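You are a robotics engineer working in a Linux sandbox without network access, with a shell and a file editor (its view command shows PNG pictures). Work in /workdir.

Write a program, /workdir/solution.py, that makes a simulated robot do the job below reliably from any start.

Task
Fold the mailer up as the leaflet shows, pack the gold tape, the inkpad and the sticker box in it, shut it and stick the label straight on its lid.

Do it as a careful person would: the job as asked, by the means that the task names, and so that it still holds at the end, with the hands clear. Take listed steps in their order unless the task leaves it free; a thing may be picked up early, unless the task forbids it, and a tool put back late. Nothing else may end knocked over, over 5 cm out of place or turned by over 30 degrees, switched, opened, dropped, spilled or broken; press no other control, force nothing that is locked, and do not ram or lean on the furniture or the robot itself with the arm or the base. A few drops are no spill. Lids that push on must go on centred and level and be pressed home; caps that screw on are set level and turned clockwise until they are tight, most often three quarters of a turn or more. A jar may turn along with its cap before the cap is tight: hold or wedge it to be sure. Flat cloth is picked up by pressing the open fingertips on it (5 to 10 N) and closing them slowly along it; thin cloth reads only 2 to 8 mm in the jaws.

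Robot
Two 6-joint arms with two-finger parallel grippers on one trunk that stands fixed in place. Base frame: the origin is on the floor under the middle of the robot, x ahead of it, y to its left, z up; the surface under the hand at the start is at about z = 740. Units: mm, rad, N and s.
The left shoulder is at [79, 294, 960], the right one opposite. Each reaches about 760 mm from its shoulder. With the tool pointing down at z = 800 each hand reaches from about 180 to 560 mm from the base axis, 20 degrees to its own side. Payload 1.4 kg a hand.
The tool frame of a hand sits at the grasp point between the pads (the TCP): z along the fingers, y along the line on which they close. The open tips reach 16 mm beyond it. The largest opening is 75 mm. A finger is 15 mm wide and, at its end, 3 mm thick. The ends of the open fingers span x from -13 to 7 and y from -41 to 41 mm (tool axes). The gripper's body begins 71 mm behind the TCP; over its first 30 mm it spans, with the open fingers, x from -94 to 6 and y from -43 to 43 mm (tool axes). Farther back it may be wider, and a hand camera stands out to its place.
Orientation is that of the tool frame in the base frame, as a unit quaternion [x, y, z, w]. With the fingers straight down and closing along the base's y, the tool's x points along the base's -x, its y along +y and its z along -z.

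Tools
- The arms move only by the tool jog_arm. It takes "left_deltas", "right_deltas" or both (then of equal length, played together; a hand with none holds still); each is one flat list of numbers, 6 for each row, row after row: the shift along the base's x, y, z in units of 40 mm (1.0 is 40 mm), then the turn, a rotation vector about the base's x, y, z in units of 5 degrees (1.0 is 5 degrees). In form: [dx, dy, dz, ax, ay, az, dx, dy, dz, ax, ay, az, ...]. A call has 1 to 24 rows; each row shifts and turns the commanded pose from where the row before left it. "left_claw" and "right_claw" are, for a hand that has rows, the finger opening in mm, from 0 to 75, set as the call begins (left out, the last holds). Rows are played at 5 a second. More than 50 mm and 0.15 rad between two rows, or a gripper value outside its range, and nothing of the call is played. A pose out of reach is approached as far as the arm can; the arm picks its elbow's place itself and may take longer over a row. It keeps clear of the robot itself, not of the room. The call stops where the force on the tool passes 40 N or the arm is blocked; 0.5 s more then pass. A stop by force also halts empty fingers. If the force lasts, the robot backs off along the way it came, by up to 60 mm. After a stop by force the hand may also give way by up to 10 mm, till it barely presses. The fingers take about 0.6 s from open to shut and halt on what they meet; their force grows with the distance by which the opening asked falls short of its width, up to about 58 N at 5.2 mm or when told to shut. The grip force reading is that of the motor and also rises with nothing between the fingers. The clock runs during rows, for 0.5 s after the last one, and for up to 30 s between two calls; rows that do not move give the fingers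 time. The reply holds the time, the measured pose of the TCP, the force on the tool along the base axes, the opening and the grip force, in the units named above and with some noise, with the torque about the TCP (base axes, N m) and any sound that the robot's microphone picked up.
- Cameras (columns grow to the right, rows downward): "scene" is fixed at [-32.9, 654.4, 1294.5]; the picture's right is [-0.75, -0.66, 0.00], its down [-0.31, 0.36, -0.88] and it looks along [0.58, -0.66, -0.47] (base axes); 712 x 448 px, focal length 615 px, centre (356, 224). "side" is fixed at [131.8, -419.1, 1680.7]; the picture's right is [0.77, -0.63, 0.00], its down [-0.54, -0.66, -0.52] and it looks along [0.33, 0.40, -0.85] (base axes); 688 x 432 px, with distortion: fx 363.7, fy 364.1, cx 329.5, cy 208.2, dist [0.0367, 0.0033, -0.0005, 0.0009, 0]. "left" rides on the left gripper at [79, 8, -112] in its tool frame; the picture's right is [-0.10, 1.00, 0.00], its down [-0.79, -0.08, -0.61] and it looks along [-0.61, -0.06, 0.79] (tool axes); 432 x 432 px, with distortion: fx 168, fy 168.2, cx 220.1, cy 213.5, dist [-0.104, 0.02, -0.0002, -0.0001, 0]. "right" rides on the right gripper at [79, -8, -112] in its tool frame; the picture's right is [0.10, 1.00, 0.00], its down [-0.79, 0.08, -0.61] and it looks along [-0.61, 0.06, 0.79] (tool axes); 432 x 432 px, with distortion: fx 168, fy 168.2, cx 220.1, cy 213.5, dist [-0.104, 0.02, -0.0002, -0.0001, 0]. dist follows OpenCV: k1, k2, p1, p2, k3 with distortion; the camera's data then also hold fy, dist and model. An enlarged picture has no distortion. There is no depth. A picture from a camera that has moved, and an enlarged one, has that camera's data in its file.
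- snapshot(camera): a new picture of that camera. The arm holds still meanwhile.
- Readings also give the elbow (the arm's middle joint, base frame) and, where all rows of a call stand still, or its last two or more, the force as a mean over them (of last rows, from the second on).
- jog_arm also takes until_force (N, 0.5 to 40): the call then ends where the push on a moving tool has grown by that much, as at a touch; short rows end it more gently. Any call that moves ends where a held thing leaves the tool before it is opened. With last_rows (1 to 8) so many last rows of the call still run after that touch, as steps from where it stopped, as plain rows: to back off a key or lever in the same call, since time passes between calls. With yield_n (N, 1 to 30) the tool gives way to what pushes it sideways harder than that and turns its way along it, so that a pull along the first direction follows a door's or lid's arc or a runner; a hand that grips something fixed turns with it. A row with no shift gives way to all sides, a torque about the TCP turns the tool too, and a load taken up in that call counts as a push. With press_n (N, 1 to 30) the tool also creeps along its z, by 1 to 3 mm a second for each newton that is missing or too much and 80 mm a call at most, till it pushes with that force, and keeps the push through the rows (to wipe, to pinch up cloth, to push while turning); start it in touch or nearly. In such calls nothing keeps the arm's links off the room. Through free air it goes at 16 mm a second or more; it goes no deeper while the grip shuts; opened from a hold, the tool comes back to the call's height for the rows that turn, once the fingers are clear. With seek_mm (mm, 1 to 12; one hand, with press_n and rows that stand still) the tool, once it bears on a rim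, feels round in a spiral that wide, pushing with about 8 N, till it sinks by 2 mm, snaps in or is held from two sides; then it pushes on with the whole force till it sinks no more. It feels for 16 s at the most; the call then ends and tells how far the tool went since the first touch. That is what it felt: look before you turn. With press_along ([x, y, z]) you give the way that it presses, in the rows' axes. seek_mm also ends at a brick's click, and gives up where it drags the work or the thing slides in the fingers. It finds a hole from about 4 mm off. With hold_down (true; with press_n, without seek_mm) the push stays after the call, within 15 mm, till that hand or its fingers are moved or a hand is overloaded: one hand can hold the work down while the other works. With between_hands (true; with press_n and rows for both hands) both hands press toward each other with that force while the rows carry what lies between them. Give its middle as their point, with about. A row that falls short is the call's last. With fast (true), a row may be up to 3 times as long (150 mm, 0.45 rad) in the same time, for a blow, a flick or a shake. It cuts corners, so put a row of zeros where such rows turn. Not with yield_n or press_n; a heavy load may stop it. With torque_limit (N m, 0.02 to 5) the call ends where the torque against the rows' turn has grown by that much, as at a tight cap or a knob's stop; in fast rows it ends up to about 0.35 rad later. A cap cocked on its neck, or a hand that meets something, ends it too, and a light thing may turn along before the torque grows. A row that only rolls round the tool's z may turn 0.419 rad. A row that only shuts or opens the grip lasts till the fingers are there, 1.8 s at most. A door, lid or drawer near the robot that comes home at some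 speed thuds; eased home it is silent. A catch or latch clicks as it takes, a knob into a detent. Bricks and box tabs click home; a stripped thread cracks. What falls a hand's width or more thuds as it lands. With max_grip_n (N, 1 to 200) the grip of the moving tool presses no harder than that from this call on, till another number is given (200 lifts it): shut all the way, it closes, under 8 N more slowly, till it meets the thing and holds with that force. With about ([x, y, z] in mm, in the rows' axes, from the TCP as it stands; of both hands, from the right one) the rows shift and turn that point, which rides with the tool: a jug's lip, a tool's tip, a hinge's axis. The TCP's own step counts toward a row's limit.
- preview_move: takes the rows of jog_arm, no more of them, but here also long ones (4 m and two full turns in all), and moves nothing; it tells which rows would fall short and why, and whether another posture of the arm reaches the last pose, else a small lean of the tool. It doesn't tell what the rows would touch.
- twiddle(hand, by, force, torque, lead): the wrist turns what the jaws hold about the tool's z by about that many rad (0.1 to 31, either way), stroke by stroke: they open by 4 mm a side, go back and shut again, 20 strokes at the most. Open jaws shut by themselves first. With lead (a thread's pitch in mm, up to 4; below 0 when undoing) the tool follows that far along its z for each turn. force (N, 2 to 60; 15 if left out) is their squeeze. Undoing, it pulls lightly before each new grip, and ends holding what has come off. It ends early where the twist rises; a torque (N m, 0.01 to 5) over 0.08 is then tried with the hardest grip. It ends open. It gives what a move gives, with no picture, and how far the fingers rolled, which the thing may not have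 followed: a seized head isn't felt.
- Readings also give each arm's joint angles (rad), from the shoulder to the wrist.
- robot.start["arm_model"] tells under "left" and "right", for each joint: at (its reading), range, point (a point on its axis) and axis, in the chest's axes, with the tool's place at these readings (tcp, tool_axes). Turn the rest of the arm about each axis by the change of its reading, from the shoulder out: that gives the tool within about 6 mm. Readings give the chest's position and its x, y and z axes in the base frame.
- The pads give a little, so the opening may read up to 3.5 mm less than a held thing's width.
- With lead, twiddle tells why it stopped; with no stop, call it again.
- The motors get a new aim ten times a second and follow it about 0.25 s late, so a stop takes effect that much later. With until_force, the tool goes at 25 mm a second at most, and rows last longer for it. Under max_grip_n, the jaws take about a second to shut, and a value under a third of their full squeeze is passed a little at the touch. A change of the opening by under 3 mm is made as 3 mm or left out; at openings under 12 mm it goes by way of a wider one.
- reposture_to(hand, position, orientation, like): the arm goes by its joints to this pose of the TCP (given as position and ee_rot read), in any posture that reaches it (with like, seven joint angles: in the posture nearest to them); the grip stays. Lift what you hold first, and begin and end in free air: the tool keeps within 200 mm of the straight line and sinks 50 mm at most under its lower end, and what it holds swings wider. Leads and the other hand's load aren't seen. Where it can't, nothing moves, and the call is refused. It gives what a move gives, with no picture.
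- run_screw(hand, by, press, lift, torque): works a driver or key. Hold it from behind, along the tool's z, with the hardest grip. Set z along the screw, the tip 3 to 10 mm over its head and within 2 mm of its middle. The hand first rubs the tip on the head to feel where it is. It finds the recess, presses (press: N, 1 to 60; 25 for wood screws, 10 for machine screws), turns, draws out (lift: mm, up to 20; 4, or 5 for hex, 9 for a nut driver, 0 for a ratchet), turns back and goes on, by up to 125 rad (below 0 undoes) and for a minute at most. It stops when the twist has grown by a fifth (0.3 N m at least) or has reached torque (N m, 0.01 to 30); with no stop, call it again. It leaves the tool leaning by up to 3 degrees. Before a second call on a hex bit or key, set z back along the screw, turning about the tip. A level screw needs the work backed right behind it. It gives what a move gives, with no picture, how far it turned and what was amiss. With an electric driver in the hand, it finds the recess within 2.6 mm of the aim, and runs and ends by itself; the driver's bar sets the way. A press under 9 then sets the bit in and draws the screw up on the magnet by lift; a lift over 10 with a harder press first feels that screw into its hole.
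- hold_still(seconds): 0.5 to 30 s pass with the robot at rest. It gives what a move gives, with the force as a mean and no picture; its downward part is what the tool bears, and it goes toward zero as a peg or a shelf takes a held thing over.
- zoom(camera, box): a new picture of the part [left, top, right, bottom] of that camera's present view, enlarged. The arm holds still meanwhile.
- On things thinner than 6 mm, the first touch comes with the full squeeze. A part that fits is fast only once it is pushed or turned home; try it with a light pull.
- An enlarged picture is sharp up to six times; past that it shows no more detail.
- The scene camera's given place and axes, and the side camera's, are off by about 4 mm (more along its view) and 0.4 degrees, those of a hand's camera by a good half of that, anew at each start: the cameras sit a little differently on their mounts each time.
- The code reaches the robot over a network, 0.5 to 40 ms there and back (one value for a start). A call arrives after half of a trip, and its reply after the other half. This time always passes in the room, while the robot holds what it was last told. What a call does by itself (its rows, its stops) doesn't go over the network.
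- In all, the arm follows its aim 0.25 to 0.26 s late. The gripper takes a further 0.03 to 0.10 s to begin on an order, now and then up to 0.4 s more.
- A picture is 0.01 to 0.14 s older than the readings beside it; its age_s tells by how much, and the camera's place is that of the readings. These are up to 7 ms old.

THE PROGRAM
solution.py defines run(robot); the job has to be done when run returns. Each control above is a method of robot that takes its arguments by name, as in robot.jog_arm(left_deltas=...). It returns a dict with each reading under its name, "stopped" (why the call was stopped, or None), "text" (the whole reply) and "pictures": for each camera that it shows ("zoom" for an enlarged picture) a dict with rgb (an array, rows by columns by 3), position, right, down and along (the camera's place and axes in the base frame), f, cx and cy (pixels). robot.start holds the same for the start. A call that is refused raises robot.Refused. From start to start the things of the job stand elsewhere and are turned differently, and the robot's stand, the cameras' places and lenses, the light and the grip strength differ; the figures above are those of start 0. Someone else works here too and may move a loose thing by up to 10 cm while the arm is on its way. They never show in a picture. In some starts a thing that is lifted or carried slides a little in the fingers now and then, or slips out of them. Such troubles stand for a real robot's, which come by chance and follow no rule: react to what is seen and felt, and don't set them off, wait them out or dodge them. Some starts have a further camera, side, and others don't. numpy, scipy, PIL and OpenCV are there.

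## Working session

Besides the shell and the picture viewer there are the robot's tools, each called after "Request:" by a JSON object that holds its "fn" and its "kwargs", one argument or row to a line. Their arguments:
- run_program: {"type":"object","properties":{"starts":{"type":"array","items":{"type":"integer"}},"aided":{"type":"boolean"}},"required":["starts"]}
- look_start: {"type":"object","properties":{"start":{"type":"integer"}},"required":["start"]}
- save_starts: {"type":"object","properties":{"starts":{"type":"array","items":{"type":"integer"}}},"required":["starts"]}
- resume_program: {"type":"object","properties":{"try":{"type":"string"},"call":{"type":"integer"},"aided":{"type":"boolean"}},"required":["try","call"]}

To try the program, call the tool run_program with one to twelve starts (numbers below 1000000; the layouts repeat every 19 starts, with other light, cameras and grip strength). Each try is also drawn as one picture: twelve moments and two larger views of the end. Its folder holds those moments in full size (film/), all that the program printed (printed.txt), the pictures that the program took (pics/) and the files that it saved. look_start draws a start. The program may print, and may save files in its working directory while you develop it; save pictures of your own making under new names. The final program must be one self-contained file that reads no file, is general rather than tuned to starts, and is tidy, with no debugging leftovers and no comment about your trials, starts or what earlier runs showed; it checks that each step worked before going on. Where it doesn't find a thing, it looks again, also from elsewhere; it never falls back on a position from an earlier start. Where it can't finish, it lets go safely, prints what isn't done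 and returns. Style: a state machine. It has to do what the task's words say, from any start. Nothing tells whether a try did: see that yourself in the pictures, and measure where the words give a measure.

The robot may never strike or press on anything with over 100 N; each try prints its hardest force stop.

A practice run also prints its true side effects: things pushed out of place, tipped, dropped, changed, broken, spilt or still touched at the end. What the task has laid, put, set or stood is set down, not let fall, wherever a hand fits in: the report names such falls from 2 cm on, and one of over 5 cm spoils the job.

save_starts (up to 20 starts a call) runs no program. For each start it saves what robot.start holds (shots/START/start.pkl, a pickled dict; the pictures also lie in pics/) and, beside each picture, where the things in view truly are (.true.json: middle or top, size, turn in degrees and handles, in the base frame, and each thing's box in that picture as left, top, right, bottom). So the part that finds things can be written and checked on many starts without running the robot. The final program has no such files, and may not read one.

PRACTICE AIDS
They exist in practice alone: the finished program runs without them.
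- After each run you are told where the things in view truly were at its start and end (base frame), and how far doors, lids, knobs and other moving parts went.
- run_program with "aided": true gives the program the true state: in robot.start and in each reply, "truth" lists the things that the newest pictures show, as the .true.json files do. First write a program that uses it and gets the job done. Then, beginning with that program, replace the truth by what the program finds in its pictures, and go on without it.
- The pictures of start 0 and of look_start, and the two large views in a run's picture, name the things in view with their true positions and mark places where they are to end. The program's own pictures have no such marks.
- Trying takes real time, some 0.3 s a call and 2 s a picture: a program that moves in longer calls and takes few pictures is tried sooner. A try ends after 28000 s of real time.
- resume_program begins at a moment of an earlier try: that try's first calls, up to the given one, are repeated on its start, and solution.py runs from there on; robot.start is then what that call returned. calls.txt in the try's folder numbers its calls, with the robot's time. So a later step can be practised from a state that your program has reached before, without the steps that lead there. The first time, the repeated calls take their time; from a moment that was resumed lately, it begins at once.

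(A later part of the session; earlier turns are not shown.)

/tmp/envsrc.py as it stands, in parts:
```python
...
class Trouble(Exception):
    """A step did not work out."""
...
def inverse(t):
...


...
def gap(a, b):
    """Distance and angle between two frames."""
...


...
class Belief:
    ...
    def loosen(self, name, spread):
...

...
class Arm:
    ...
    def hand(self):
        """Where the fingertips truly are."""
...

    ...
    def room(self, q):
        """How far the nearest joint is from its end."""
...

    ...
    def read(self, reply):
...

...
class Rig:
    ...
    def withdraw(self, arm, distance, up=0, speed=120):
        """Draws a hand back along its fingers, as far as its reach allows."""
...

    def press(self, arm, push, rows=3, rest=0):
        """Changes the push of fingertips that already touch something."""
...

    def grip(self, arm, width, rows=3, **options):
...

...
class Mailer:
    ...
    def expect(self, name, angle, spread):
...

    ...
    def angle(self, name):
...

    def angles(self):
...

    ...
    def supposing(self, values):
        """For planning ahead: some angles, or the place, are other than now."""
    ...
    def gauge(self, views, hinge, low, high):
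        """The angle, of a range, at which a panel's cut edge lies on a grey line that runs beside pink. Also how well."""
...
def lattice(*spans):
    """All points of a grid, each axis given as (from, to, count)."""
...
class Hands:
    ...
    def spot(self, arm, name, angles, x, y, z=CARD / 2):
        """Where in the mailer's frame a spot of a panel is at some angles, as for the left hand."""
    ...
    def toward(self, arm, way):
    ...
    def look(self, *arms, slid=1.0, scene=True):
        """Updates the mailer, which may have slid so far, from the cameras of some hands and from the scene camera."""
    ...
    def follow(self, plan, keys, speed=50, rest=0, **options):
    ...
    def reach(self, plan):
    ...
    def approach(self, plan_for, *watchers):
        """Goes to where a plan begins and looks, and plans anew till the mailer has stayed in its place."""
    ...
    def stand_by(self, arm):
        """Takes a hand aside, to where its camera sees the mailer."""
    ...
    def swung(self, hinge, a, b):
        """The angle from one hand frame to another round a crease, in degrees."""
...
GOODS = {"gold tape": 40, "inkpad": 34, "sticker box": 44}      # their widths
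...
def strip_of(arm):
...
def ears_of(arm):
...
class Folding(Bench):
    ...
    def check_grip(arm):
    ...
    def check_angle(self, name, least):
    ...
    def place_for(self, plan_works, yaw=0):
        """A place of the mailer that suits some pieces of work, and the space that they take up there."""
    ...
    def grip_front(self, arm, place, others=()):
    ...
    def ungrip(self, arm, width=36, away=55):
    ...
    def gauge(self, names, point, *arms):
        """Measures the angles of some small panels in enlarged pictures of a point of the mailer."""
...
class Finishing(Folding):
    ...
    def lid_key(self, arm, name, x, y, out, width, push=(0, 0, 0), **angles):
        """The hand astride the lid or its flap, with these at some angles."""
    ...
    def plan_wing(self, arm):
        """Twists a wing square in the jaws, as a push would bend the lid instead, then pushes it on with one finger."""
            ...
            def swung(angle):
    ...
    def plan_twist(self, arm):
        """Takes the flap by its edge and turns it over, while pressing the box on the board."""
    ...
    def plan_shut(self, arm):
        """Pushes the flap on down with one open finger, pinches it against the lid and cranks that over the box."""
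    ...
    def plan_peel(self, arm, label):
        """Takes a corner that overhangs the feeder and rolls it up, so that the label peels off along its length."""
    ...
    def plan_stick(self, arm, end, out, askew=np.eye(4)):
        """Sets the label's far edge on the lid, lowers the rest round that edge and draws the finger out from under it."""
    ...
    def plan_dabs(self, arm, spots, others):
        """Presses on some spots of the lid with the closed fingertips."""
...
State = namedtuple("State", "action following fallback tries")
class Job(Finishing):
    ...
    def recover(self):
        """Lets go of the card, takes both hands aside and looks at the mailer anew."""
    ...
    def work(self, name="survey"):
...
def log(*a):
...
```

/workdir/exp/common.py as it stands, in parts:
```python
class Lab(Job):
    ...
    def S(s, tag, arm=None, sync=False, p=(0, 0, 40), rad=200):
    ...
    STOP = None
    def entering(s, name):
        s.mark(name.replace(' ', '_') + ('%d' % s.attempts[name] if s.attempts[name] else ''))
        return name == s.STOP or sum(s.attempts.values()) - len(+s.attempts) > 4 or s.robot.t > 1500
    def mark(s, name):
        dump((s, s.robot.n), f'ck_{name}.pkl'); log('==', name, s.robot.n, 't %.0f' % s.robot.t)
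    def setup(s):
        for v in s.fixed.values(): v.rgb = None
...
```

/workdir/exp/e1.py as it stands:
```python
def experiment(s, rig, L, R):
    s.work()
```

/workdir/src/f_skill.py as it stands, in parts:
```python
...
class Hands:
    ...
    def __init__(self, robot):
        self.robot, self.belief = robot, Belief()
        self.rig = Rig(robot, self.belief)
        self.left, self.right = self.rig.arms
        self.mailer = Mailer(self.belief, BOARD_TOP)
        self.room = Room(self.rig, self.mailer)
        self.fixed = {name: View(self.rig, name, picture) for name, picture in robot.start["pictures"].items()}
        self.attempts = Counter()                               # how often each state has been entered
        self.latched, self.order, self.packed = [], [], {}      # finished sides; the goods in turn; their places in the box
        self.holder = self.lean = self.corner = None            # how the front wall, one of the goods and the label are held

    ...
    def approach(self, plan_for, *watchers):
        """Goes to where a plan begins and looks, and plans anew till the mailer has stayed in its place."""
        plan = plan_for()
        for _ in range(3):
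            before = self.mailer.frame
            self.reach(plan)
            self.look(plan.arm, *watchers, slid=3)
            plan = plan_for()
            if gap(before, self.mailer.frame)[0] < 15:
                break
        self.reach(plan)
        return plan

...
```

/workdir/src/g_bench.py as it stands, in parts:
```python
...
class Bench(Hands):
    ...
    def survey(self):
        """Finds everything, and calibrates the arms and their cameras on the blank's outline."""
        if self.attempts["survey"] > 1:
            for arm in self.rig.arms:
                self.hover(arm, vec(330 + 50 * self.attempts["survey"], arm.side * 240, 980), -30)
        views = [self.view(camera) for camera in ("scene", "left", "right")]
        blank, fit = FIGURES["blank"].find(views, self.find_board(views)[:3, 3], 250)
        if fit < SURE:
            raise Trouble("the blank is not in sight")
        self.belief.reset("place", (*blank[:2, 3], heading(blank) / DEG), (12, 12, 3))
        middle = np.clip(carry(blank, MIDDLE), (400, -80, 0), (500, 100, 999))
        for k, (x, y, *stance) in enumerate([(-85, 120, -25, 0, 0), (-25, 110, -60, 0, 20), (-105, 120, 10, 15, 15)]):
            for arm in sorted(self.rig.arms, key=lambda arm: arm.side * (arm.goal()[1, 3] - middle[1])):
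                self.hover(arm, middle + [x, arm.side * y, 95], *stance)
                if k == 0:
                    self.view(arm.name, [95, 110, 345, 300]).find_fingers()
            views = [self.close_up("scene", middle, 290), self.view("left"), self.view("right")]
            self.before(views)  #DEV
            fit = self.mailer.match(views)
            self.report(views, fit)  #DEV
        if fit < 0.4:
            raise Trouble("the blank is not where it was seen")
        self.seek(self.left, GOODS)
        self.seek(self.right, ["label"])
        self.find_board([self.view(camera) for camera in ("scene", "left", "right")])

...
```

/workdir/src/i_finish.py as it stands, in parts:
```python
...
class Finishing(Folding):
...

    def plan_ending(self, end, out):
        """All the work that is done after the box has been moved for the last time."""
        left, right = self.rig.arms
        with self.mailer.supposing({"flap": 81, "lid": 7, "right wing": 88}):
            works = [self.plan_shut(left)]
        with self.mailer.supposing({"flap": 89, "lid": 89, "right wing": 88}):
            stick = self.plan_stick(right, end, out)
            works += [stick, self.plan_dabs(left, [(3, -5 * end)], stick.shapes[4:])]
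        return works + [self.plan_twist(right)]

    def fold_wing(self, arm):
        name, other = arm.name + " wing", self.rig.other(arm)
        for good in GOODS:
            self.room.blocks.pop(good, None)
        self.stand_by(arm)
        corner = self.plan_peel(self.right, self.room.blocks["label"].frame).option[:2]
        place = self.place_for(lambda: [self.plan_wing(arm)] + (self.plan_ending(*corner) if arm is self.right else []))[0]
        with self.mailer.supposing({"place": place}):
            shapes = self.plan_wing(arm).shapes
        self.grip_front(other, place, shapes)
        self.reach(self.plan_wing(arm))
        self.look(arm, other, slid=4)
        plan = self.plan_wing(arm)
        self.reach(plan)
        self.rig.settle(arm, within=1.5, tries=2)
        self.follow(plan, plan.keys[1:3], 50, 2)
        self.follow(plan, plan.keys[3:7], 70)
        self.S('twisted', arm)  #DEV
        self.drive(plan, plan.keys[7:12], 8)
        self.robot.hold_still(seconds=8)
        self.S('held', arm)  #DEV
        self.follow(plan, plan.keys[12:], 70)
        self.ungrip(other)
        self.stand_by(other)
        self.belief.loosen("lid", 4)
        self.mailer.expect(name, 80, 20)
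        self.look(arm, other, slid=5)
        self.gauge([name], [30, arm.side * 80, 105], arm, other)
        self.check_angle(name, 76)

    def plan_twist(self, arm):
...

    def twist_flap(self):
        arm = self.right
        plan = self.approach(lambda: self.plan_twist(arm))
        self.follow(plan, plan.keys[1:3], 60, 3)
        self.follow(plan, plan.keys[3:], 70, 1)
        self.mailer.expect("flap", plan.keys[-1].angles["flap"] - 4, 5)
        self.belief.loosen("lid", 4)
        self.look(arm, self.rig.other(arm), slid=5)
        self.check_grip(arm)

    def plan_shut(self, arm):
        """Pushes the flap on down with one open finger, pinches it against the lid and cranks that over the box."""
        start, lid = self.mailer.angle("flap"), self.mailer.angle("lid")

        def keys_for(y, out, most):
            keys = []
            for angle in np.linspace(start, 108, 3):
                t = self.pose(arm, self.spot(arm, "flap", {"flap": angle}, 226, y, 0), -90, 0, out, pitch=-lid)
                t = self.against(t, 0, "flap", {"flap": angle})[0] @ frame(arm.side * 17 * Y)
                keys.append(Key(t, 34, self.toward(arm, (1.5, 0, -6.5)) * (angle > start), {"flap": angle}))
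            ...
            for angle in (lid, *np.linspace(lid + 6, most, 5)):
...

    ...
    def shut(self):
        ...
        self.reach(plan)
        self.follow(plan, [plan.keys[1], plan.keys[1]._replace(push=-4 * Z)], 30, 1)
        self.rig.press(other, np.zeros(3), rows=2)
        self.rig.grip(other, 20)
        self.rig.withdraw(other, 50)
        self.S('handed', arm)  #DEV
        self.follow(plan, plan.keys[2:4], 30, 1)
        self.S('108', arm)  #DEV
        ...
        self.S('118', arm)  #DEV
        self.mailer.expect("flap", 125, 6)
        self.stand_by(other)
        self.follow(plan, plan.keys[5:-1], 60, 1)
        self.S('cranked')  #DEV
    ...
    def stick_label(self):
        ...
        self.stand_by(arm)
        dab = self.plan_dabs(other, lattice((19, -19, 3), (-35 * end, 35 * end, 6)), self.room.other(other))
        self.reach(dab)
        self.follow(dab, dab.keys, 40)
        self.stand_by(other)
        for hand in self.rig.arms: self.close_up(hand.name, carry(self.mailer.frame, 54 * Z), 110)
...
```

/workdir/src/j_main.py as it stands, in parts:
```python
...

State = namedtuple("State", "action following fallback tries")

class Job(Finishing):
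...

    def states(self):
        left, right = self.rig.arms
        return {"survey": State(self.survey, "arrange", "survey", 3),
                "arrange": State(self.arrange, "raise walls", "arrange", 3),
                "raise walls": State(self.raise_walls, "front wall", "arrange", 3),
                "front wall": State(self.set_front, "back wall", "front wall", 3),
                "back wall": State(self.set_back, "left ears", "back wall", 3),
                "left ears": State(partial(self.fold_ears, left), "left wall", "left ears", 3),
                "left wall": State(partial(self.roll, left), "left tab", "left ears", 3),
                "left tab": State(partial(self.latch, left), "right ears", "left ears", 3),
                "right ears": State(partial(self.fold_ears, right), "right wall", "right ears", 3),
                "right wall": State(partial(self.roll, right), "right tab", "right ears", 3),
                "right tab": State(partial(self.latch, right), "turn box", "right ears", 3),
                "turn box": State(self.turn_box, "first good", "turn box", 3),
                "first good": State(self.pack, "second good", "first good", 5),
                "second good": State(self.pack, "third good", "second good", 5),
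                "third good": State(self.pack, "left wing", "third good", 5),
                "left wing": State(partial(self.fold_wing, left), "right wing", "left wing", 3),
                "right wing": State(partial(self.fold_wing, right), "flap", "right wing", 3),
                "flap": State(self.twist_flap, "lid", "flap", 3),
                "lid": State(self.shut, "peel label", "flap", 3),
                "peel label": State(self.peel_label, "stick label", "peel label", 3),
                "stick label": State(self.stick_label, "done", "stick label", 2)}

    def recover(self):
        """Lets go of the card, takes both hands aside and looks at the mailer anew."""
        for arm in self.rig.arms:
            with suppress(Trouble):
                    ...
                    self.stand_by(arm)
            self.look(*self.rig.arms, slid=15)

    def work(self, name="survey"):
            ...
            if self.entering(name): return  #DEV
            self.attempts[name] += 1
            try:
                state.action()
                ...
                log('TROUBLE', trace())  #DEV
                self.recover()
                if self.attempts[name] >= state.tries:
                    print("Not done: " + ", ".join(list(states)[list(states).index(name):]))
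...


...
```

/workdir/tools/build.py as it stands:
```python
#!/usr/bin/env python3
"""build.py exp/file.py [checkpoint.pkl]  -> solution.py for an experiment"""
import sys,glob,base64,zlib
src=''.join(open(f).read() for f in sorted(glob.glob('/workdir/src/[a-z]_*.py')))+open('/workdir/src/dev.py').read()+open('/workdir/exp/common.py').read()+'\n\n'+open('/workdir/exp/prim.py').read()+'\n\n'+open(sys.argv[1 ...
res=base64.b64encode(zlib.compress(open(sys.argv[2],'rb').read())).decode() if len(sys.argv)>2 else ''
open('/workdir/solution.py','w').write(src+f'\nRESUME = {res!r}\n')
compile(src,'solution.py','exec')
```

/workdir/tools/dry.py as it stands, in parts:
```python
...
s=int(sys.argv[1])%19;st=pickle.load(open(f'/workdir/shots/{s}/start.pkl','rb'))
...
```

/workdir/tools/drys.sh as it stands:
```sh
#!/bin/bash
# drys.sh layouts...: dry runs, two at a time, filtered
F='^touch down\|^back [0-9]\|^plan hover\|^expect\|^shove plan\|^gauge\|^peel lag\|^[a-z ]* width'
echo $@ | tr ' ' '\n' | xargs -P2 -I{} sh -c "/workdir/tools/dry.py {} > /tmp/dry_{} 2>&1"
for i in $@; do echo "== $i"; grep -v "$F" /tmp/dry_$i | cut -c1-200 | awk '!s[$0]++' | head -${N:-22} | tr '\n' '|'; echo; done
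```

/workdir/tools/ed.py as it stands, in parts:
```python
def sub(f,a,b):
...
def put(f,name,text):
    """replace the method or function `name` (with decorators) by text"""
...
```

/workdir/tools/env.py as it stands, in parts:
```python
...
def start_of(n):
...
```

```bash
cd /workdir; ls runs/092_start7/pics/*.png | tail -16 | xargs -n1 basename | tr '\n' ' '; P=runs/092_start7/pics; tools/mont.py /tmp/m.png 3 430 $(ls $P/*.png | tail -15 | head -6)
```

```text
620_right.png 625_zoom.png 626_right.png 627_left.png 635_left.png 637_left.png 639_left.png 655_zoom.png 656_left.png 657_right.png 667_zoom.png 668_left.png 669_right.png 678_zoom.png 679_left.png 680_right.png 
```

View /tmp/m.png

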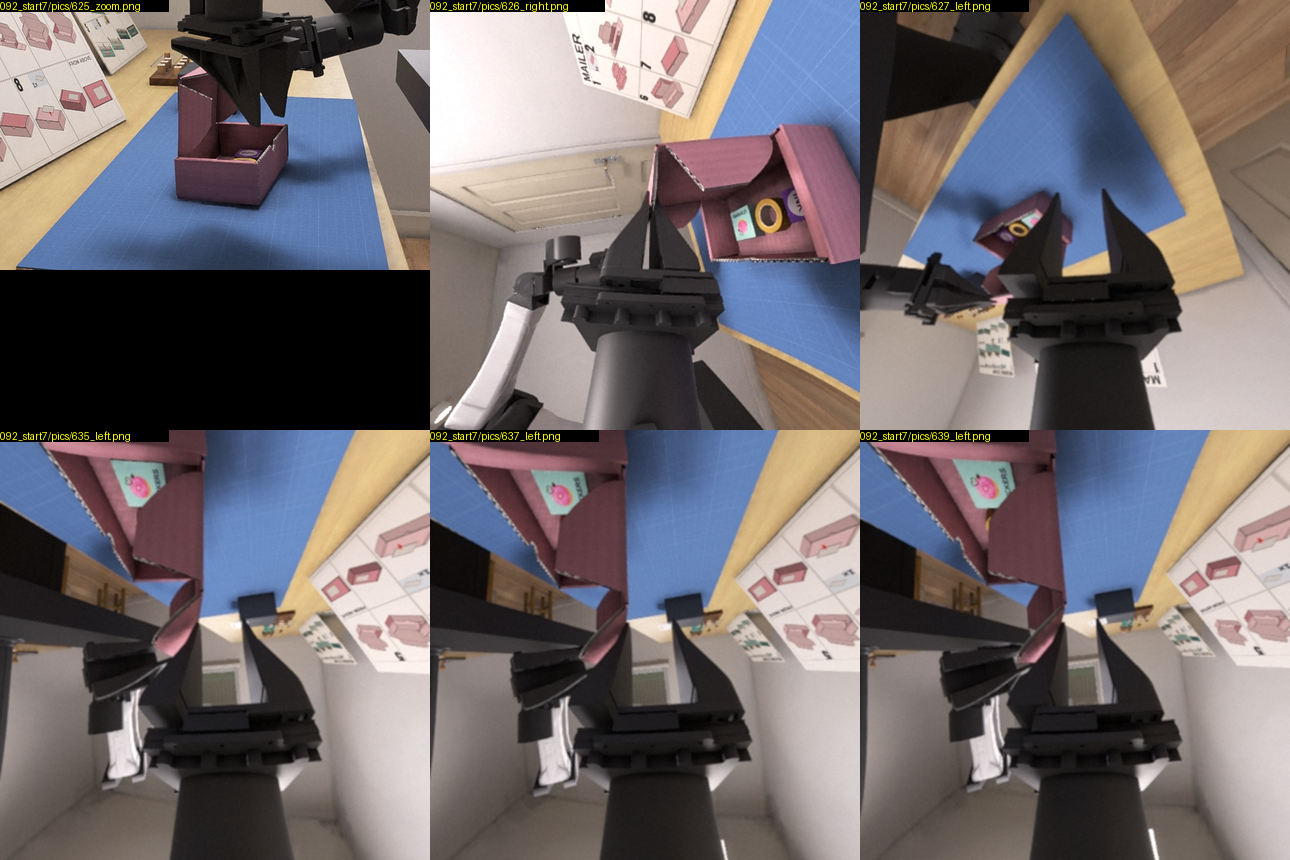

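```bash
cd /workdir && cat tools/dry.py; cat > /tmp/a.py <<'E'
exec(open('/workdir/tools/env.py').read())
for n in range(19):
    st,T=start_of(n)
    T={**start_of(n+19)[1],**T}
    print(n,*['%s %.0f%s'%(g[0],np.hypot(T[g]['centre'][0]-60,T[g]['centre'][1]-300),' tilt %s %s'%(T[g]['tilt'],T[g]['centre']) if T[g]['tilt']>2 else '') for g in GOODS if g in T],end=' | ')
print(start_of(13)[1].get('blue project board'),start_of(13)[1]['gold tape'])
E
python3 /tmp/a.py; sed -n '/== first_good/,/== left_wing/p' runs/092_start6/log.txt | cut -c1-150 | tr '\n' '|'
```

```text
#!/usr/bin/env python3
"""kinematic dry run of solution.py: dry.py LAYOUT [x y]  (uses the checkpoint built in, if any)"""
import sys,pickle,glob,json,os,time,numpy as np
G={'__name__':'sol'};exec(compile(open('/workdir/solution.py').read(),'solution.py','exec'),G)
s=int(sys.argv[1])%19;st=pickle.load(open(f'/workdir/shots/{s}/start.pkl','rb'))
T={}
for f in glob.glob(f'/workdir/shots/{s}/pics/*.true.json'):
    d=json.load(open(f))
    for t in (d if isinstance(d,list) else d['things']): T[t['name']]=t
if len(sys.argv)>2: T['mailer']['centre'][:2]=map(float,sys.argv[2:4]);T['mailer']['yaw']=-90
st['truth']=[t for n,t in T.items() if not n.startswith('mailer ')]
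class Fake:
    start=st;Refused=RuntimeError
    def snapshot(s,camera,box=None): return {'pictures':{camera:st['pictures'][camera]}}
    zoom=snapshot
    def reposture_to(s,**k): return {"text":"time"}
    def hold_still(s,seconds): tm[0]+=seconds; return {"text":"time"}
tm=[0]
def send(self,orders,claws=None,stops=0,**o0):
    self.clicks+=1;tm[0]+=max(map(len,orders.values()))*.2+.5
    for a,r in orders.items():
        S=G['Shape'];o=self.other(a);O=[S(o,o.sent,o.claw),S(o,o.aim,o.claw)]
        d=np.array([[min(x.distance(y.skin),y.distance(x.skin)) for y in O] for x in [S(a,q,a.claw) for q in r[::2]]])
        if d.min()<int(os.environ.get('NEAR',7)): print('    near other',a.name,d.min(0).round(),'row',d.min(1).argmin()*2,'of',len(r))
        a.sent=r[-1];a.q=a.aim.copy();a.force=np.zeros(3)
        if claws and a in claws:a.claw=claws[a];a.width=max(a.claw,2) if o0.get('max_grip_n')!=14 and not a.cargo else 40
G['Rig'].hear=lambda s,r:r;G['Rig'].send=send;G['Mailer'].match=lambda *a,**k:1;G['dump']=lambda *a:0
G['Mailer'].merits=np.zeros(3);G['Mailer'].gauge=lambda s,v,h,a,b:(88,1);G['Mailer'].track=lambda *a,**k:1
fr=lambda t:G['frame'](t['centre'],G['turn'](G['Z']*(t['yaw']+90)*G['DEG']))
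if 'blue project board' not in T: b=fr(T['label'])@G['frame']([-30,290,-81]);T['blue project board']=dict(centre=b[:3,3],yaw=T['label']['yaw'])
def find(s,views,c,*a):
    n=[k for k,v in G['FIGURES'].items() if v is s][0];f=fr(T[{'board':'blue project board','blank':'mailer'}.get(n,n)]);f[2,3]=c[2]
    if a[0]==30: f[:3,3]=c
    return f,1
G['Figure'].find=find
for n in('report','before','W','S','mark','L','found'): setattr(G['Lab'],n,lambda *a,**k:{})
G['View'].find_fingers=lambda s:True;G['DRY']=int(os.environ.get('V',1));G['Lab'].mark=lambda s,n:print(n,end='; ');G['Lab'].check_angle=lambda *a:0
os.chdir('/tmp');t0=time.time()
G['run'](Fake());print('dry done',round(tm[0]),'s; cpu',round(time.time()-t0))
0 g 567 i 614 s 626 | 1 g 383 i 584 s 487 | 2 g 476 i 299 s 466 | 3 g 457 i 575 s 510 | 4 g 468 i 362 s 420 | 5 g 636 i 461 s 659 tilt 24 [715.0, 229.0, 759.0] | 6 g 470 i 379 s 459 | 7 g 487 i 540 s 433 | 8 g 511 i 402 s 482 | 9 g 467 i 196 s 456 | 10 g 305 i 520 s 472 | 11 g 279 i 502 s 425 | 12 g 483 i 362 s 295 | 13 g 687 tilt 33 [732.0, 159.0, 758.0] i 520 s 449 | 14 g 519 i 379 s 540 | 15 g 411 i 336 s 498 | 16 g 641 i 570 s 562 | 17 g 464 i 392 s 629 | 18 g 627 i 510 s 610 | {'name': 'blue project board', 'centre': [543.0, 30.0, 746.0], 'size': [800.0, 370.0, 12.0], 'yaw': -89.0, 'tilt': 0, 'foot_top_z': [740.0, 752.0], 'box': [-2, 205, 224, 306]} {'name': 'gold tape', 'centre': [732.0, 159.0, 758.0], 'size': [40.0, 40.0, 16.0], 'yaw': 5.0, 'tilt': 33, 'foot_top_z': [739.0, 776.0]}
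== first_good 382 t 636|#384 gold tape 0.97 [-3.1,0.9,0]|gold tape width 39.1 [-20,18,68]|#393 saw 0.85   at [433,16,39] err [-1.3,1.8,0.4]|     l [-3,-47,17] miss [-0,1,11] F [-1,2,8] w 37.1|#400 gold tape 0.62 [-0.6,0.8,-0]|== second_good 400 t 669|#403 inkpad 1.15 [-1.4,1.8,0.5]|inkpad width 33.7 [22.5,18,62]|   ! 408 heard: thud|   ! 408 stopped in row 9 (left hand): the held thing left the tool; the commanded pose is now the measured one|TROUBLE <run_path>.Trouble: the inkpad has slipped out of the fingers pack:2258 lay:2235 check_hold:2217|#423 saw 0.90   at [433,16,39] err [-0.6,2.8,0.3]|== second_good1 423 t 716|#426 inkpad 0.30 [21.9,-309.9,33.7]|#429 inkpad 1.23 [-2.5,1.6,0.5]|#431 inkpad 1.13 [-1.8,1.2,0.5]|inkpad width 33.7 [22.5,18,62]|#439 saw 0.91   at [433,17,39] err [-0.8,2.8,0]|     l [-4,-5,7] miss [-1,1,-0] F [0,0,0] w 33.7|#446 inkpad 0.79 [0.8,-0.5,1]|== third_good 446 t 768|#449 sticker box 1.32 [-2.7,1.2,0.8]|sticker box width 43.0 [-2.2,18,72]|   ! 454 heard: thud|   ! 454 stopped in row 12 (left hand): the held thing left the tool; the commanded pose is now the measured one|TROUBLE <run_path>.Trouble: the sticker box has slipped out of the fingers pack:2258 lay:2235 check_hold:2217|#469 saw 0.93   at [433,17,39] err [-0.3,2.6,-0.1]|== third_good1 469 t 813|#472 sticker box 0.31 [-51.5,-354.6,-42.9]|#475 sticker box 1.27 [-2.5,1.4,1]|#477 sticker box 1.28 [-2.2,1.1,0.8]|sticker box width 43.0 [-7.2,18,72]|#485 saw 0.92   at [433,18,39] err [-0.4,-0,-0.6]|     l [-5,38,6] miss [-2,1,-1] F [1,1,1] w 43.0|#490 sticker box 0.83 [0.7,-0.9,0.6]|== left_wing 490 t 860|
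```

```bash
cd /workdir && cat > /tmp/e.py <<'E'
exec(open('/workdir/tools/ed.py').read())
put('i','plan_ending','''
    def plan_ending(self):
        """All the work that is done after the box has been moved for the last time."""
        (left, right), (end, out) = self.rig.arms, self.corner
        with self.mailer.supposing({"flap": 81, "lid": 7, "right wing": 88}):
            works = [self.plan_shut(left)]
        with self.mailer.supposing({"flap": 89, "lid": 89, "right wing": 88}):
            stick = self.plan_stick(right, end, out)
            works += [stick, self.plan_dabs(left, [(3, -5 * end)], stick.shapes[4:])]
        return works + [self.plan_twist(right)]

    def gauge_wing(self, arm):
        self.gauge([arm.name + " wing"], [30, arm.side * 80, 105], *self.rig.arms)
        return self.mailer.angle(arm.name + " wing")
''')
sub('i','''        corner = self.plan_peel(self.right, self.room.blocks["label"].frame).option[:2]
        place = self.place_for(lambda: [self.plan_wing(arm)] + (self.plan_ending(*corner) if arm is self.right else []))[0]
''','''        if self.mailer.angle(name) > 60 and self.gauge_wing(arm) >= 78:
            return
        self.corner = self.plan_peel(self.right, self.room.blocks["label"].frame).option[:2]
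        place = self.place_for(lambda: [self.plan_wing(arm)] + (self.plan_ending() if arm is self.right else []))[0]
''')
sub('i','''        self.gauge([name], [30, arm.side * 80, 105], arm, other)
        self.check_angle(name, 76)
''','''        self.gauge_wing(arm)
        self.check_angle(name, 78)

    def place_box(self):
        """Moves the box if the rest of the work cannot be done where it stands."""
        with suppress(Trouble):
            if min(work.merit for work in self.plan_ending()) > -2:
                return
        arm, other = self.rig.arms[::1 if self.belief["place"][1] > 0 else -1]
        self.stand_by(other)
        self.grip_front(arm, self.place_for(self.plan_ending)[0])
        self.ungrip(arm)
        self.stand_by(arm)
        self.look(arm, other, slid=5)
''')
put('i','twist_flap','''
    def twist_flap(self):
        """The hand that holds the flap tells better than the pictures how the lid then stands."""
        arm = self.right
        plan = self.approach(lambda: self.plan_twist(arm))
        crease = inverse(plan.keys[-1].frame) @ self.lid_key(arm, "lid", 202.3, 40, 0, 0).frame
        self.follow(plan, plan.keys[1:3], 60, 3)
        self.follow(plan, plan.keys[3:], 70, 1)
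        self.mailer.expect("flap", plan.keys[-1].angles["flap"] - 2, 4)
        self.belief.loosen("lid", 4)
        self.look(arm, self.rig.other(arm), slid=5)
        self.check_grip(arm)
        self.belief["lid"][0] += self.swung("lid", self.lid_key(arm, "lid", 202.3, 40, 0, 0).frame, arm.hand() @ crease)
        log('lid by hand %.1f' % self.mailer.angle("lid"))  #DEV
''')
sub('i','''        self.follow(plan, [plan.keys[1], plan.keys[1]._replace(push=-4 * Z)], 30, 1)
        self.rig.press(other, np.zeros(3), rows=2)
        self.rig.grip(other, 20)
        self.rig.withdraw(other, 50)
        self.S('handed', arm)  #DEV
''','''        self.follow(plan, [plan.keys[1], plan.keys[1]._replace(push=self.toward(arm, (0.5, 0, -4)))], 30, 1)
        self.rig.press(other, np.zeros(3), rows=2)
        self.rig.grip(other, 28)
        self.rig.withdraw(other, 50)
        self.S('handed', arm)  #DEV
''')
sub('i','''        self.mailer.expect("flap", 125, 6)
        self.stand_by(other)
''','''        before = self.mailer.frame
        self.mailer.expect("flap", 122, 15)
        self.stand_by(other)
        self.look(other, arm, slid=6)
        if gap(before, self.mailer.frame)[0] > 14:
            raise Trouble("the box has slid from under the finger")
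        self.check_angle("flap", 98)
''')
sub('i','''self.spot(arm, "flap", {"flap": angle}, 226, y, 0)''','''self.spot(arm, "flap", {"flap": angle}, 224, y, 0)''')
sub('i','''        dab = self.plan_dabs(other, lattice((19, -19, 3), (-35 * end, 35 * end, 6)), self.room.other(other))
        self.reach(dab)
        self.follow(dab, dab.keys, 40)
''','''        for spots in np.split(lattice((19, -19, 3), (-35 * end, 35 * end, 6)), 3):
            self.look(arm, other, slid=3)
            dab = self.plan_dabs(other, spots, self.room.other(other))
            self.reach(dab)
            self.follow(dab, dab.keys, 40)
''')
sub('j','''State = namedtuple("State", "action following fallback tries")''','''State = namedtuple("State", "action following fallback creases", defaults=((),))
TRIES = 4''')
put('j','states','''
    def states(self):
        """For each state: what it does, which comes next, which after trouble, and the creases that it bends."""
        left, right = self.rig.arms
        return {"survey": State(self.survey, "arrange", "survey"),
                "arrange": State(self.arrange, "raise walls", "arrange"),
                "raise walls": State(self.raise_walls, "front wall", "arrange", ["front", "back"]),
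                "front wall": State(self.set_front, "back wall", "front wall", ["front"]),
                "back wall": State(self.set_back, "left ears", "back wall", ["back"]),
                "left ears": State(partial(self.fold_ears, left), "left wall", "left ears", ears_of(left)),
                "left wall": State(partial(self.roll, left), "left tab", "left ears", strip_of(left)),
                "left tab": State(partial(self.latch, left), "right ears", "left ears", strip_of(left)),
                "right ears": State(partial(self.fold_ears, right), "right wall", "right ears", ears_of(right)),
                "right wall": State(partial(self.roll, right), "right tab", "right ears", strip_of(right)),
                "right tab": State(partial(self.latch, right), "turn box", "right ears", strip_of(right)),
                "turn box": State(self.turn_box, "first good", "turn box"),
                "first good": State(self.pack, "second good", "first good"),
                "second good": State(self.pack, "third good", "second good"),
                "third good": State(self.pack, "left wing", "third good"),
                "left wing": State(partial(self.fold_wing, left), "right wing", "left wing", ["left wing"]),
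                "right wing": State(partial(self.fold_wing, right), "place box", "right wing", ["right wing"]),
                "place box": State(self.place_box, "flap", "place box"),
                "flap": State(self.twist_flap, "lid", "place box", ["flap"]),
                "lid": State(self.shut, "peel label", "left wing", ["flap", "lid"]),
                "peel label": State(self.peel_label, "stick label", "peel label"),
                "stick label": State(self.stick_label, "done", "stick label")}
''')
sub('j','def recover(self):','def recover(self, creases):')
sub('j','''            self.look(*self.rig.arms, slid=15)''','''            for name in creases:                                # they have sprung back, or were left half bent
                self.mailer.expect(name, 0.6 * self.mailer.angle(name) + 5, 22)
            self.look(*self.rig.arms, slid=15)''')
sub('j','''            self.attempts[name] += 1
''','')
sub('j','''                self.recover()
                if self.attempts[name] >= state.tries:''','''                self.recover(state.creases)
                self.failures[name] += 1
                if self.failures[name] == TRIES:''')
sub('f','self.attempts = Counter()                               # how often each state has been entered','self.failures = Counter()                               # how often each state has gone wrong')
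sub('g','if self.attempts["survey"] > 1:','if self.failures["survey"]:')
sub('g','330 + 50 * self.attempts["survey"]','380 + 50 * self.failures["survey"]')
put('exp/common.py','entering','''
    def entering(s, name):
        n = s.__dict__.setdefault('entries', Counter()); s.__dict__.setdefault('failures', Counter())
        s.mark(name.replace(' ', '_') + ('%d' % n[name] if n[name] else '')); n[name] += 1
        return name == s.STOP or sum(s.failures.values()) > 5 or s.robot.t > 1800
''')
E
python3 /tmp/e.py && tools/build.py exp/e1.py && N=40 tools/drys.sh 11 3
```

```text
== 11
survey; arrange; placed [323,-12,3] edge 10|raise_walls; place [380,20,0] 5.7|front_wall; back_wall; left_ears; place [405,20,0] 4.5|left_wall; back 86 front 87|left_tab; right_ears; place [405,50,-12] 3.8|right_wall; back 89 front 90|right_tab; turn_box; place [405,20,40] 5.8|first_good; gold tape width 40 [-9,18,68]|second_good; inkpad width 40 [-34,18,62]|third_good; sticker box width 40 [-8,18,72]|left_wing; place [405,20,0] 6.0|right_wing; place [430,20,-12] 5.3|place_box; flap; lid by hand 0.0|lid; peel_label; peel lag 0|stick_label; dry done 858 s; cpu 93|
== 3
survey; arrange; placed [411,23,1] edge 10|raise_walls; place [405,-10,0] 5.7|front_wall; back_wall; left_ears; place [405,20,0] 4.5|left_wall; back 86 front 87|left_tab; right_ears; place [405,50,0] 4.2|right_wall; back 89 front 90|right_tab; turn_box; place [405,20,40] 4.9|first_good; inkpad width 40 [29,30,62]|second_good; gold tape width 40 [-8,18,68]|third_good; sticker box width 40 [-1,18,72]|left_wing; place [405,20,0] 6.0|right_wing; place [405,20,0] 6.0|place_box; flap; lid by hand 0.0|lid; peel_label; peel lag 0|stick_label; dry done 848 s; cpu 83|
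```

Request:
{"fn": "run_program", "kwargs": {
  "starts": [38,40,42,43,46,47,48,49,50,51,53,55],
  "aided": true
}}

```text
start 38: the program ran to its end; ended at 1104 s after 634 calls; force stops 0; side effects: none; picture: runs/094_start38/film.png
truly, at the start (base frame, mm): mailer middle [474.0, -51.0, 753.0], turned -84.0 degrees; gold tape middle [622.0, 376.0, 760.0], turned 85.0 degrees; mailer inside top [478.0, -51.0, 755.0], turned -84.0 degrees; inkpad middle [671.0, 239.0, 760.0], turned -163.0 degrees; sticker box middle [672.0, 169.0, 760.0], turned 176.0 degrees; label middle [552.0, -280.0, 827.0], turned -89.0 degrees; mailer left inner wall middle [457.0, 122.0, 753.0], turned to -0.0 degrees (shut 90.0, open 0.0); mailer left front ear middle [388.0, 51.0, 753.0], turned to -0.0 degrees (shut 90.0, open 0.0); mailer left wall top middle [460.0, 94.0, 753.0], turned to -0.0 degrees (shut 90.0, open 0.0); mailer left outer wall middle [462.0, 65.0, 753.0], turned to 0.0 degrees (shut 90.0, open 0.0); mailer left back ear middle [538.0, 65.0, 753.0], turned to 0.0 degrees (shut 90.0, open 0.0); blue project board middle [516.0, 10.0, 746.0], turned -89.0 degrees; mailer front wall middle [397.0, -58.0, 753.0], turned to 0.0 degrees (shut 90.0, open 0.0); mailer right front ear middle [409.0, -167.0, 753.0], turned to -0.0 degrees (shut 90.0, open 0.0); mailer right inner wall middle [490.0, -224.0, 753.0], turned to -0.0 degrees (shut 90.0, open 0.0); mailer left lid wing middle [617.0, 61.0, 753.0], turned to 0.0 degrees (shut 90.0, open 0.0)
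truly, at the end (base frame, mm): mailer middle [411.0, 24.0, 753.0], turned -93.0 degrees; gold tape middle [411.0, 68.0, 763.0], turned 3.0 degrees; mailer inside top [415.0, 24.0, 755.0], turned -93.0 degrees; inkpad middle [406.0, -30.0, 763.0], turned 88.0 degrees; sticker box middle [406.0, 17.0, 763.0], turned 87.0 degrees; label middle [413.0, 27.0, 804.0], turned -92.0 degrees; mailer right wall top middle [407.0, -63.0, 804.0], turned to 92.5 degrees (shut 90.0, open 0.0); mailer left wall top middle [414.0, 112.0, 804.0], turned to 91.5 degrees (shut 90.0, open 0.0); mailer right front ear middle [377.0, -62.0, 778.0], turned to 89.4 degrees (shut 90.0, open 0.0); mailer right outer wall middle [407.0, -67.0, 779.0], turned to 89.5 degrees (shut 90.0, open 0.0); mailer left front ear middle [385.0, 113.0, 778.0], turned to 89.4 degrees (shut 90.0, open 0.0); mailer left outer wall middle [415.0, 115.0, 779.0], turned to 89.4 degrees (shut 90.0, open 0.0); mailer right lid wing middle [408.0, -56.0, 784.0], turned to 88.7 degrees (shut 90.0, open 0.0); mailer right inner wall middle [407.0, -60.0, 779.0], turned to 86.7 degrees (shut 90.0, open 0.0); mailer left inner wall middle [414.0, 108.0, 780.0], turned to 87.7 degrees (shut 90.0, open 0.0); mailer left lid wing middle [415.0, 104.0, 784.0], turned to 89.9 degrees (shut 90.0, open 0.0)
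truly, parts that move: mailer left inner wall turns from 90 (shut) to 0 (open) degrees: -0 at the start, -0 to 110.3 on the way, 87.7 at the end; mailer left front ear turns from 90 (shut) to 0 (open) degrees: -0 at the start, -13.4 to 149.7 on the way, 89.4 at the end; mailer left wall top turns from 90 (shut) to 0 (open) degrees: -0 at the start, -0 to 99 on the way, 91.5 at the end; mailer left outer wall turns from 90 (shut) to 0 (open) degrees: 0 at the start, 0 to 90.5 on the way, 89.4 at the end; mailer left back ear turns from 90 (shut) to 0 (open) degrees: 0 at the start, -22 to 140.3 on the way, 89.4 at the end; mailer front wall turns from 90 (shut) to 0 (open) degrees: 0 at the start, 0 to 141 on the way, 89.3 at the end; mailer right front ear turns from 90 (shut) to 0 (open) degrees: -0 at the start, -13.4 to 151.3 on the way, 89.4 at the end; mailer right inner wall turns from 90 (shut) to 0 (open) degrees: -0 at the start, -0 to 109.8 on the way, 86.7 at the end

start 40: the program ran to its end; ended at 1316 s after 757 calls; force stops 0; side effects: none; picture: runs/094_start40/film.png
truly, at the start (base frame, mm): mailer middle [472.0, 6.0, 753.0], turned 121.0 degrees; gold tape middle [533.0, 352.0, 760.0], turned 144.0 degrees; mailer inside top [469.0, 4.0, 755.0], turned 121.0 degrees; inkpad middle [352.0, 238.0, 760.0], turned 103.0 degrees; sticker box middle [523.0, 244.0, 760.0], turned 145.0 degrees; label middle [426.0, -300.0, 827.0], turned -91.0 degrees; label feeder middle [481.0, -301.0, 789.0], turned -91.0 degrees; mailer left lid wing middle [391.0, -156.0, 753.0], turned to 0.0 degrees (shut 90.0, open 0.0); mailer tuck flap middle [280.0, -108.0, 753.0], turned to -0.0 degrees (shut 90.0, open 0.0); letter peg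 holder middle [570.0, -605.0, 749.0], turned -90.0 degrees; mailer left back ear middle [464.0, -127.0, 753.0], turned to 0.0 degrees (shut 90.0, open 0.0); mailer lid middle [341.0, -72.0, 753.0], turned to -0.0 degrees (shut 90.0, open 0.0); mailer right inner wall middle [384.0, 155.0, 753.0], turned to -0.0 degrees (shut 90.0, open 0.0); mailer left inner wall middle [561.0, -143.0, 753.0], turned to -0.0 degrees (shut 90.0, open 0.0); mailer right wall top middle [398.0, 131.0, 753.0], turned to -0.0 degrees (shut 90.0, open 0.0)
truly, at the end (base frame, mm): mailer middle [433.0, 26.0, 753.0], turned -105.0 degrees; gold tape middle [415.0, -27.0, 763.0], turned 52.0 degrees; mailer inside top [437.0, 25.0, 755.0], turned -105.0 degrees; inkpad middle [427.0, 16.0, 763.0], turned 75.0 degrees; sticker box middle [437.0, 62.0, 763.0], turned 75.0 degrees; label middle [429.0, 27.0, 804.0], turned -106.0 degrees; mailer right wall top middle [410.0, -59.0, 805.0], turned to 89.8 degrees (shut 90.0, open 0.0); mailer left wall top middle [456.0, 110.0, 804.0], turned to 91.8 degrees (shut 90.0, open 0.0); mailer right front ear middle [382.0, -51.0, 778.0], turned to 89.4 degrees (shut 90.0, open 0.0); mailer right outer wall middle [409.0, -62.0, 779.0], turned to 89.4 degrees (shut 90.0, open 0.0); mailer left front ear middle [428.0, 118.0, 778.0], turned to 89.4 degrees (shut 90.0, open 0.0); mailer right inner wall middle [411.0, -55.0, 780.0], turned to 89.4 degrees (shut 90.0, open 0.0); mailer left outer wall middle [457.0, 114.0, 779.0], turned to 89.4 degrees (shut 90.0, open 0.0); mailer right lid wing middle [413.0, -51.0, 784.0], turned to 88.7 degrees (shut 90.0, open 0.0); mailer left lid wing middle [455.0, 103.0, 784.0], turned to 88.7 degrees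 (shut 90.0, open 0.0); mailer left inner wall middle [455.0, 107.0, 780.0], turned to 87.4 degrees (shut 90.0, open 0.0)
truly, parts that move: mailer left lid wing turns from 90 (shut) to 0 (open) degrees: 0 at the start, -2 to 148.7 on the way, 88.7 at the end; mailer tuck flap turns from 90 (shut) to 0 (open) degrees: -0 at the start, -0.9 to 127.2 on the way, 88 at the end; mailer left back ear turns from 90 (shut) to 0 (open) degrees: 0 at the start, -22.7 to 139.4 on the way, 89.4 at the end; mailer lid turns from 90 (shut) to 0 (open) degrees: -0 at the start, -5.2 to 91.5 on the way, 91.4 at the end; mailer right inner wall turns from 90 (shut) to 0 (open) degrees: -0 at the start, -0 to 109.5 on the way, 89.4 at the end; mailer left inner wall turns from 90 (shut) to 0 (open) degrees: -0 at the start, -0 to 110.2 on the way, 87.4 at the end; mailer right wall top turns from 90 (shut) to 0 (open) degrees: -0 at the start, -0 to 98.4 on the way, 89.8 at the end; mailer back wall turns from 90 (shut) to 0 (open) degrees: -0 at the start, -0 to 148.7 on the way, 91.2 at the end

start 42: the program ran to its end; ended at 162 s after 120 calls; force stops 0; side effects: none; picture: runs/094_start42/film.png
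truly, at the start (base frame, mm): mailer middle [262.0, -26.0, 753.0], turned -89.0 degrees; gold tape middle [516.0, 193.0, 760.0], turned 162.0 degrees; mailer inside top [266.0, -26.0, 755.0], turned -89.0 degrees; inkpad middle [422.0, 306.0, 760.0], turned -100.0 degrees; sticker box middle [480.0, 290.0, 760.0], turned 177.0 degrees; label middle [371.0, -314.0, 827.0], turned -89.0 degrees; mailer right outer wall middle [264.0, -142.0, 753.0], turned to 0.0 degrees (shut 90.0, open 0.0); mailer right wall top middle [265.0, -171.0, 753.0], turned to -0.0 degrees (shut 90.0, open 0.0); mailer right front ear middle [188.0, -137.0, 753.0], turned to -0.0 degrees (shut 90.0, open 0.0); mailer right back ear middle [340.0, -134.0, 753.0], turned to 0.0 degrees (shut 90.0, open 0.0); mailer front wall middle [185.0, -27.0, 753.0], turned to 0.0 degrees (shut 90.0, open 0.0); mailer back wall middle [339.0, -25.0, 753.0], turned to -0.0 degrees (shut 90.0, open 0.0); mailer right inner wall middle [265.0, -199.0, 753.0], turned to -0.0 degrees (shut 90.0, open 0.0); blue project board middle [335.0, -25.0, 746.0], turned -89.0 degrees; mailer right lid wing middle [417.0, -121.0, 753.0], turned to 0.0 degrees (shut 90.0, open 0.0); mailer lid middle [415.0, -23.0, 753.0], turned to -0.0 degrees (shut 90.0, open 0.0)
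truly, at the end (base frame, mm): mailer middle [262.0, -26.0, 753.0], turned -89.0 degrees; gold tape middle [516.0, 193.0, 760.0], turned 162.0 degrees; mailer inside top [266.0, -26.0, 755.0], turned -89.0 degrees; inkpad middle [422.0, 306.0, 760.0], turned -100.0 degrees; sticker box middle [480.0, 290.0, 760.0], turned 177.0 degrees; label middle [371.0, -314.0, 827.0], turned -89.0 degrees; mailer left inner wall middle [259.0, 148.0, 753.0], turned to -0.0 degrees (shut 90.0, open 0.0); mailer left wall top middle [260.0, 120.0, 753.0], turned to -0.0 degrees (shut 90.0, open 0.0); mailer left front ear middle [185.0, 83.0, 753.0], turned to -0.0 degrees (shut 90.0, open 0.0); mailer left outer wall middle [260.0, 91.0, 753.0], turned to 0.0 degrees (shut 90.0, open 0.0); mailer right inner wall middle [265.0, -199.0, 753.0], turned to -0.0 degrees (shut 90.0, open 0.0); mailer right wall top middle [265.0, -171.0, 753.0], turned to -0.0 degrees (shut 90.0, open 0.0); mailer left back ear middle [336.0, 85.0, 753.0], turned to 0.0 degrees (shut 90.0, open 0.0); mailer right front ear middle [188.0, -137.0, 753.0], turned to -0.0 degrees (shut 90.0, open 0.0); mailer right outer wall middle [264.0, -142.0, 753.0], turned to 0.0 degrees (shut 90.0, open 0.0); mailer front wall middle [185.0, -27.0, 753.0], turned to 0.0 degrees (shut 90.0, open 0.0)
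truly, parts that move: mailer right outer wall turns from 90 (shut) to 0 (open) degrees: 0 at the start, 0 to 0 on the way, 0 at the end; mailer right wall top turns from 90 (shut) to 0 (open) degrees: -0 at the start, -0 to -0 on the way, -0 at the end; mailer right front ear turns from 90 (shut) to 0 (open) degrees: -0 at the start, -0 to -0 on the way, -0 at the end; mailer right back ear turns from 90 (shut) to 0 (open) degrees: 0 at the start, 0 to 0 on the way, 0 at the end; mailer front wall turns from 90 (shut) to 0 (open) degrees: 0 at the start, 0 to 0 on the way, 0 at the end; mailer back wall turns from 90 (shut) to 0 (open) degrees: -0 at the start, -0 to -0 on the way, -0 at the end; mailer right inner wall turns from 90 (shut) to 0 (open) degrees: -0 at the start, -0 to -0 on the way, -0 at the end; mailer right lid wing turns from 90 (shut) to 0 (open) degrees: 0 at the start, 0 to 0 on the way, 0 at the end
arrange: a move was out of reach
arrange: a move was out of reach
arrange: a move was out of reach
arrange: a move was out of reach
Not done: arrange, raise walls, front wall, back wall, left ears, left wall, left tab, right ears, right wall, right tab, turn box, first good, second good, third good, left wing, right wing, place box, flap, lid, peel label, stick label

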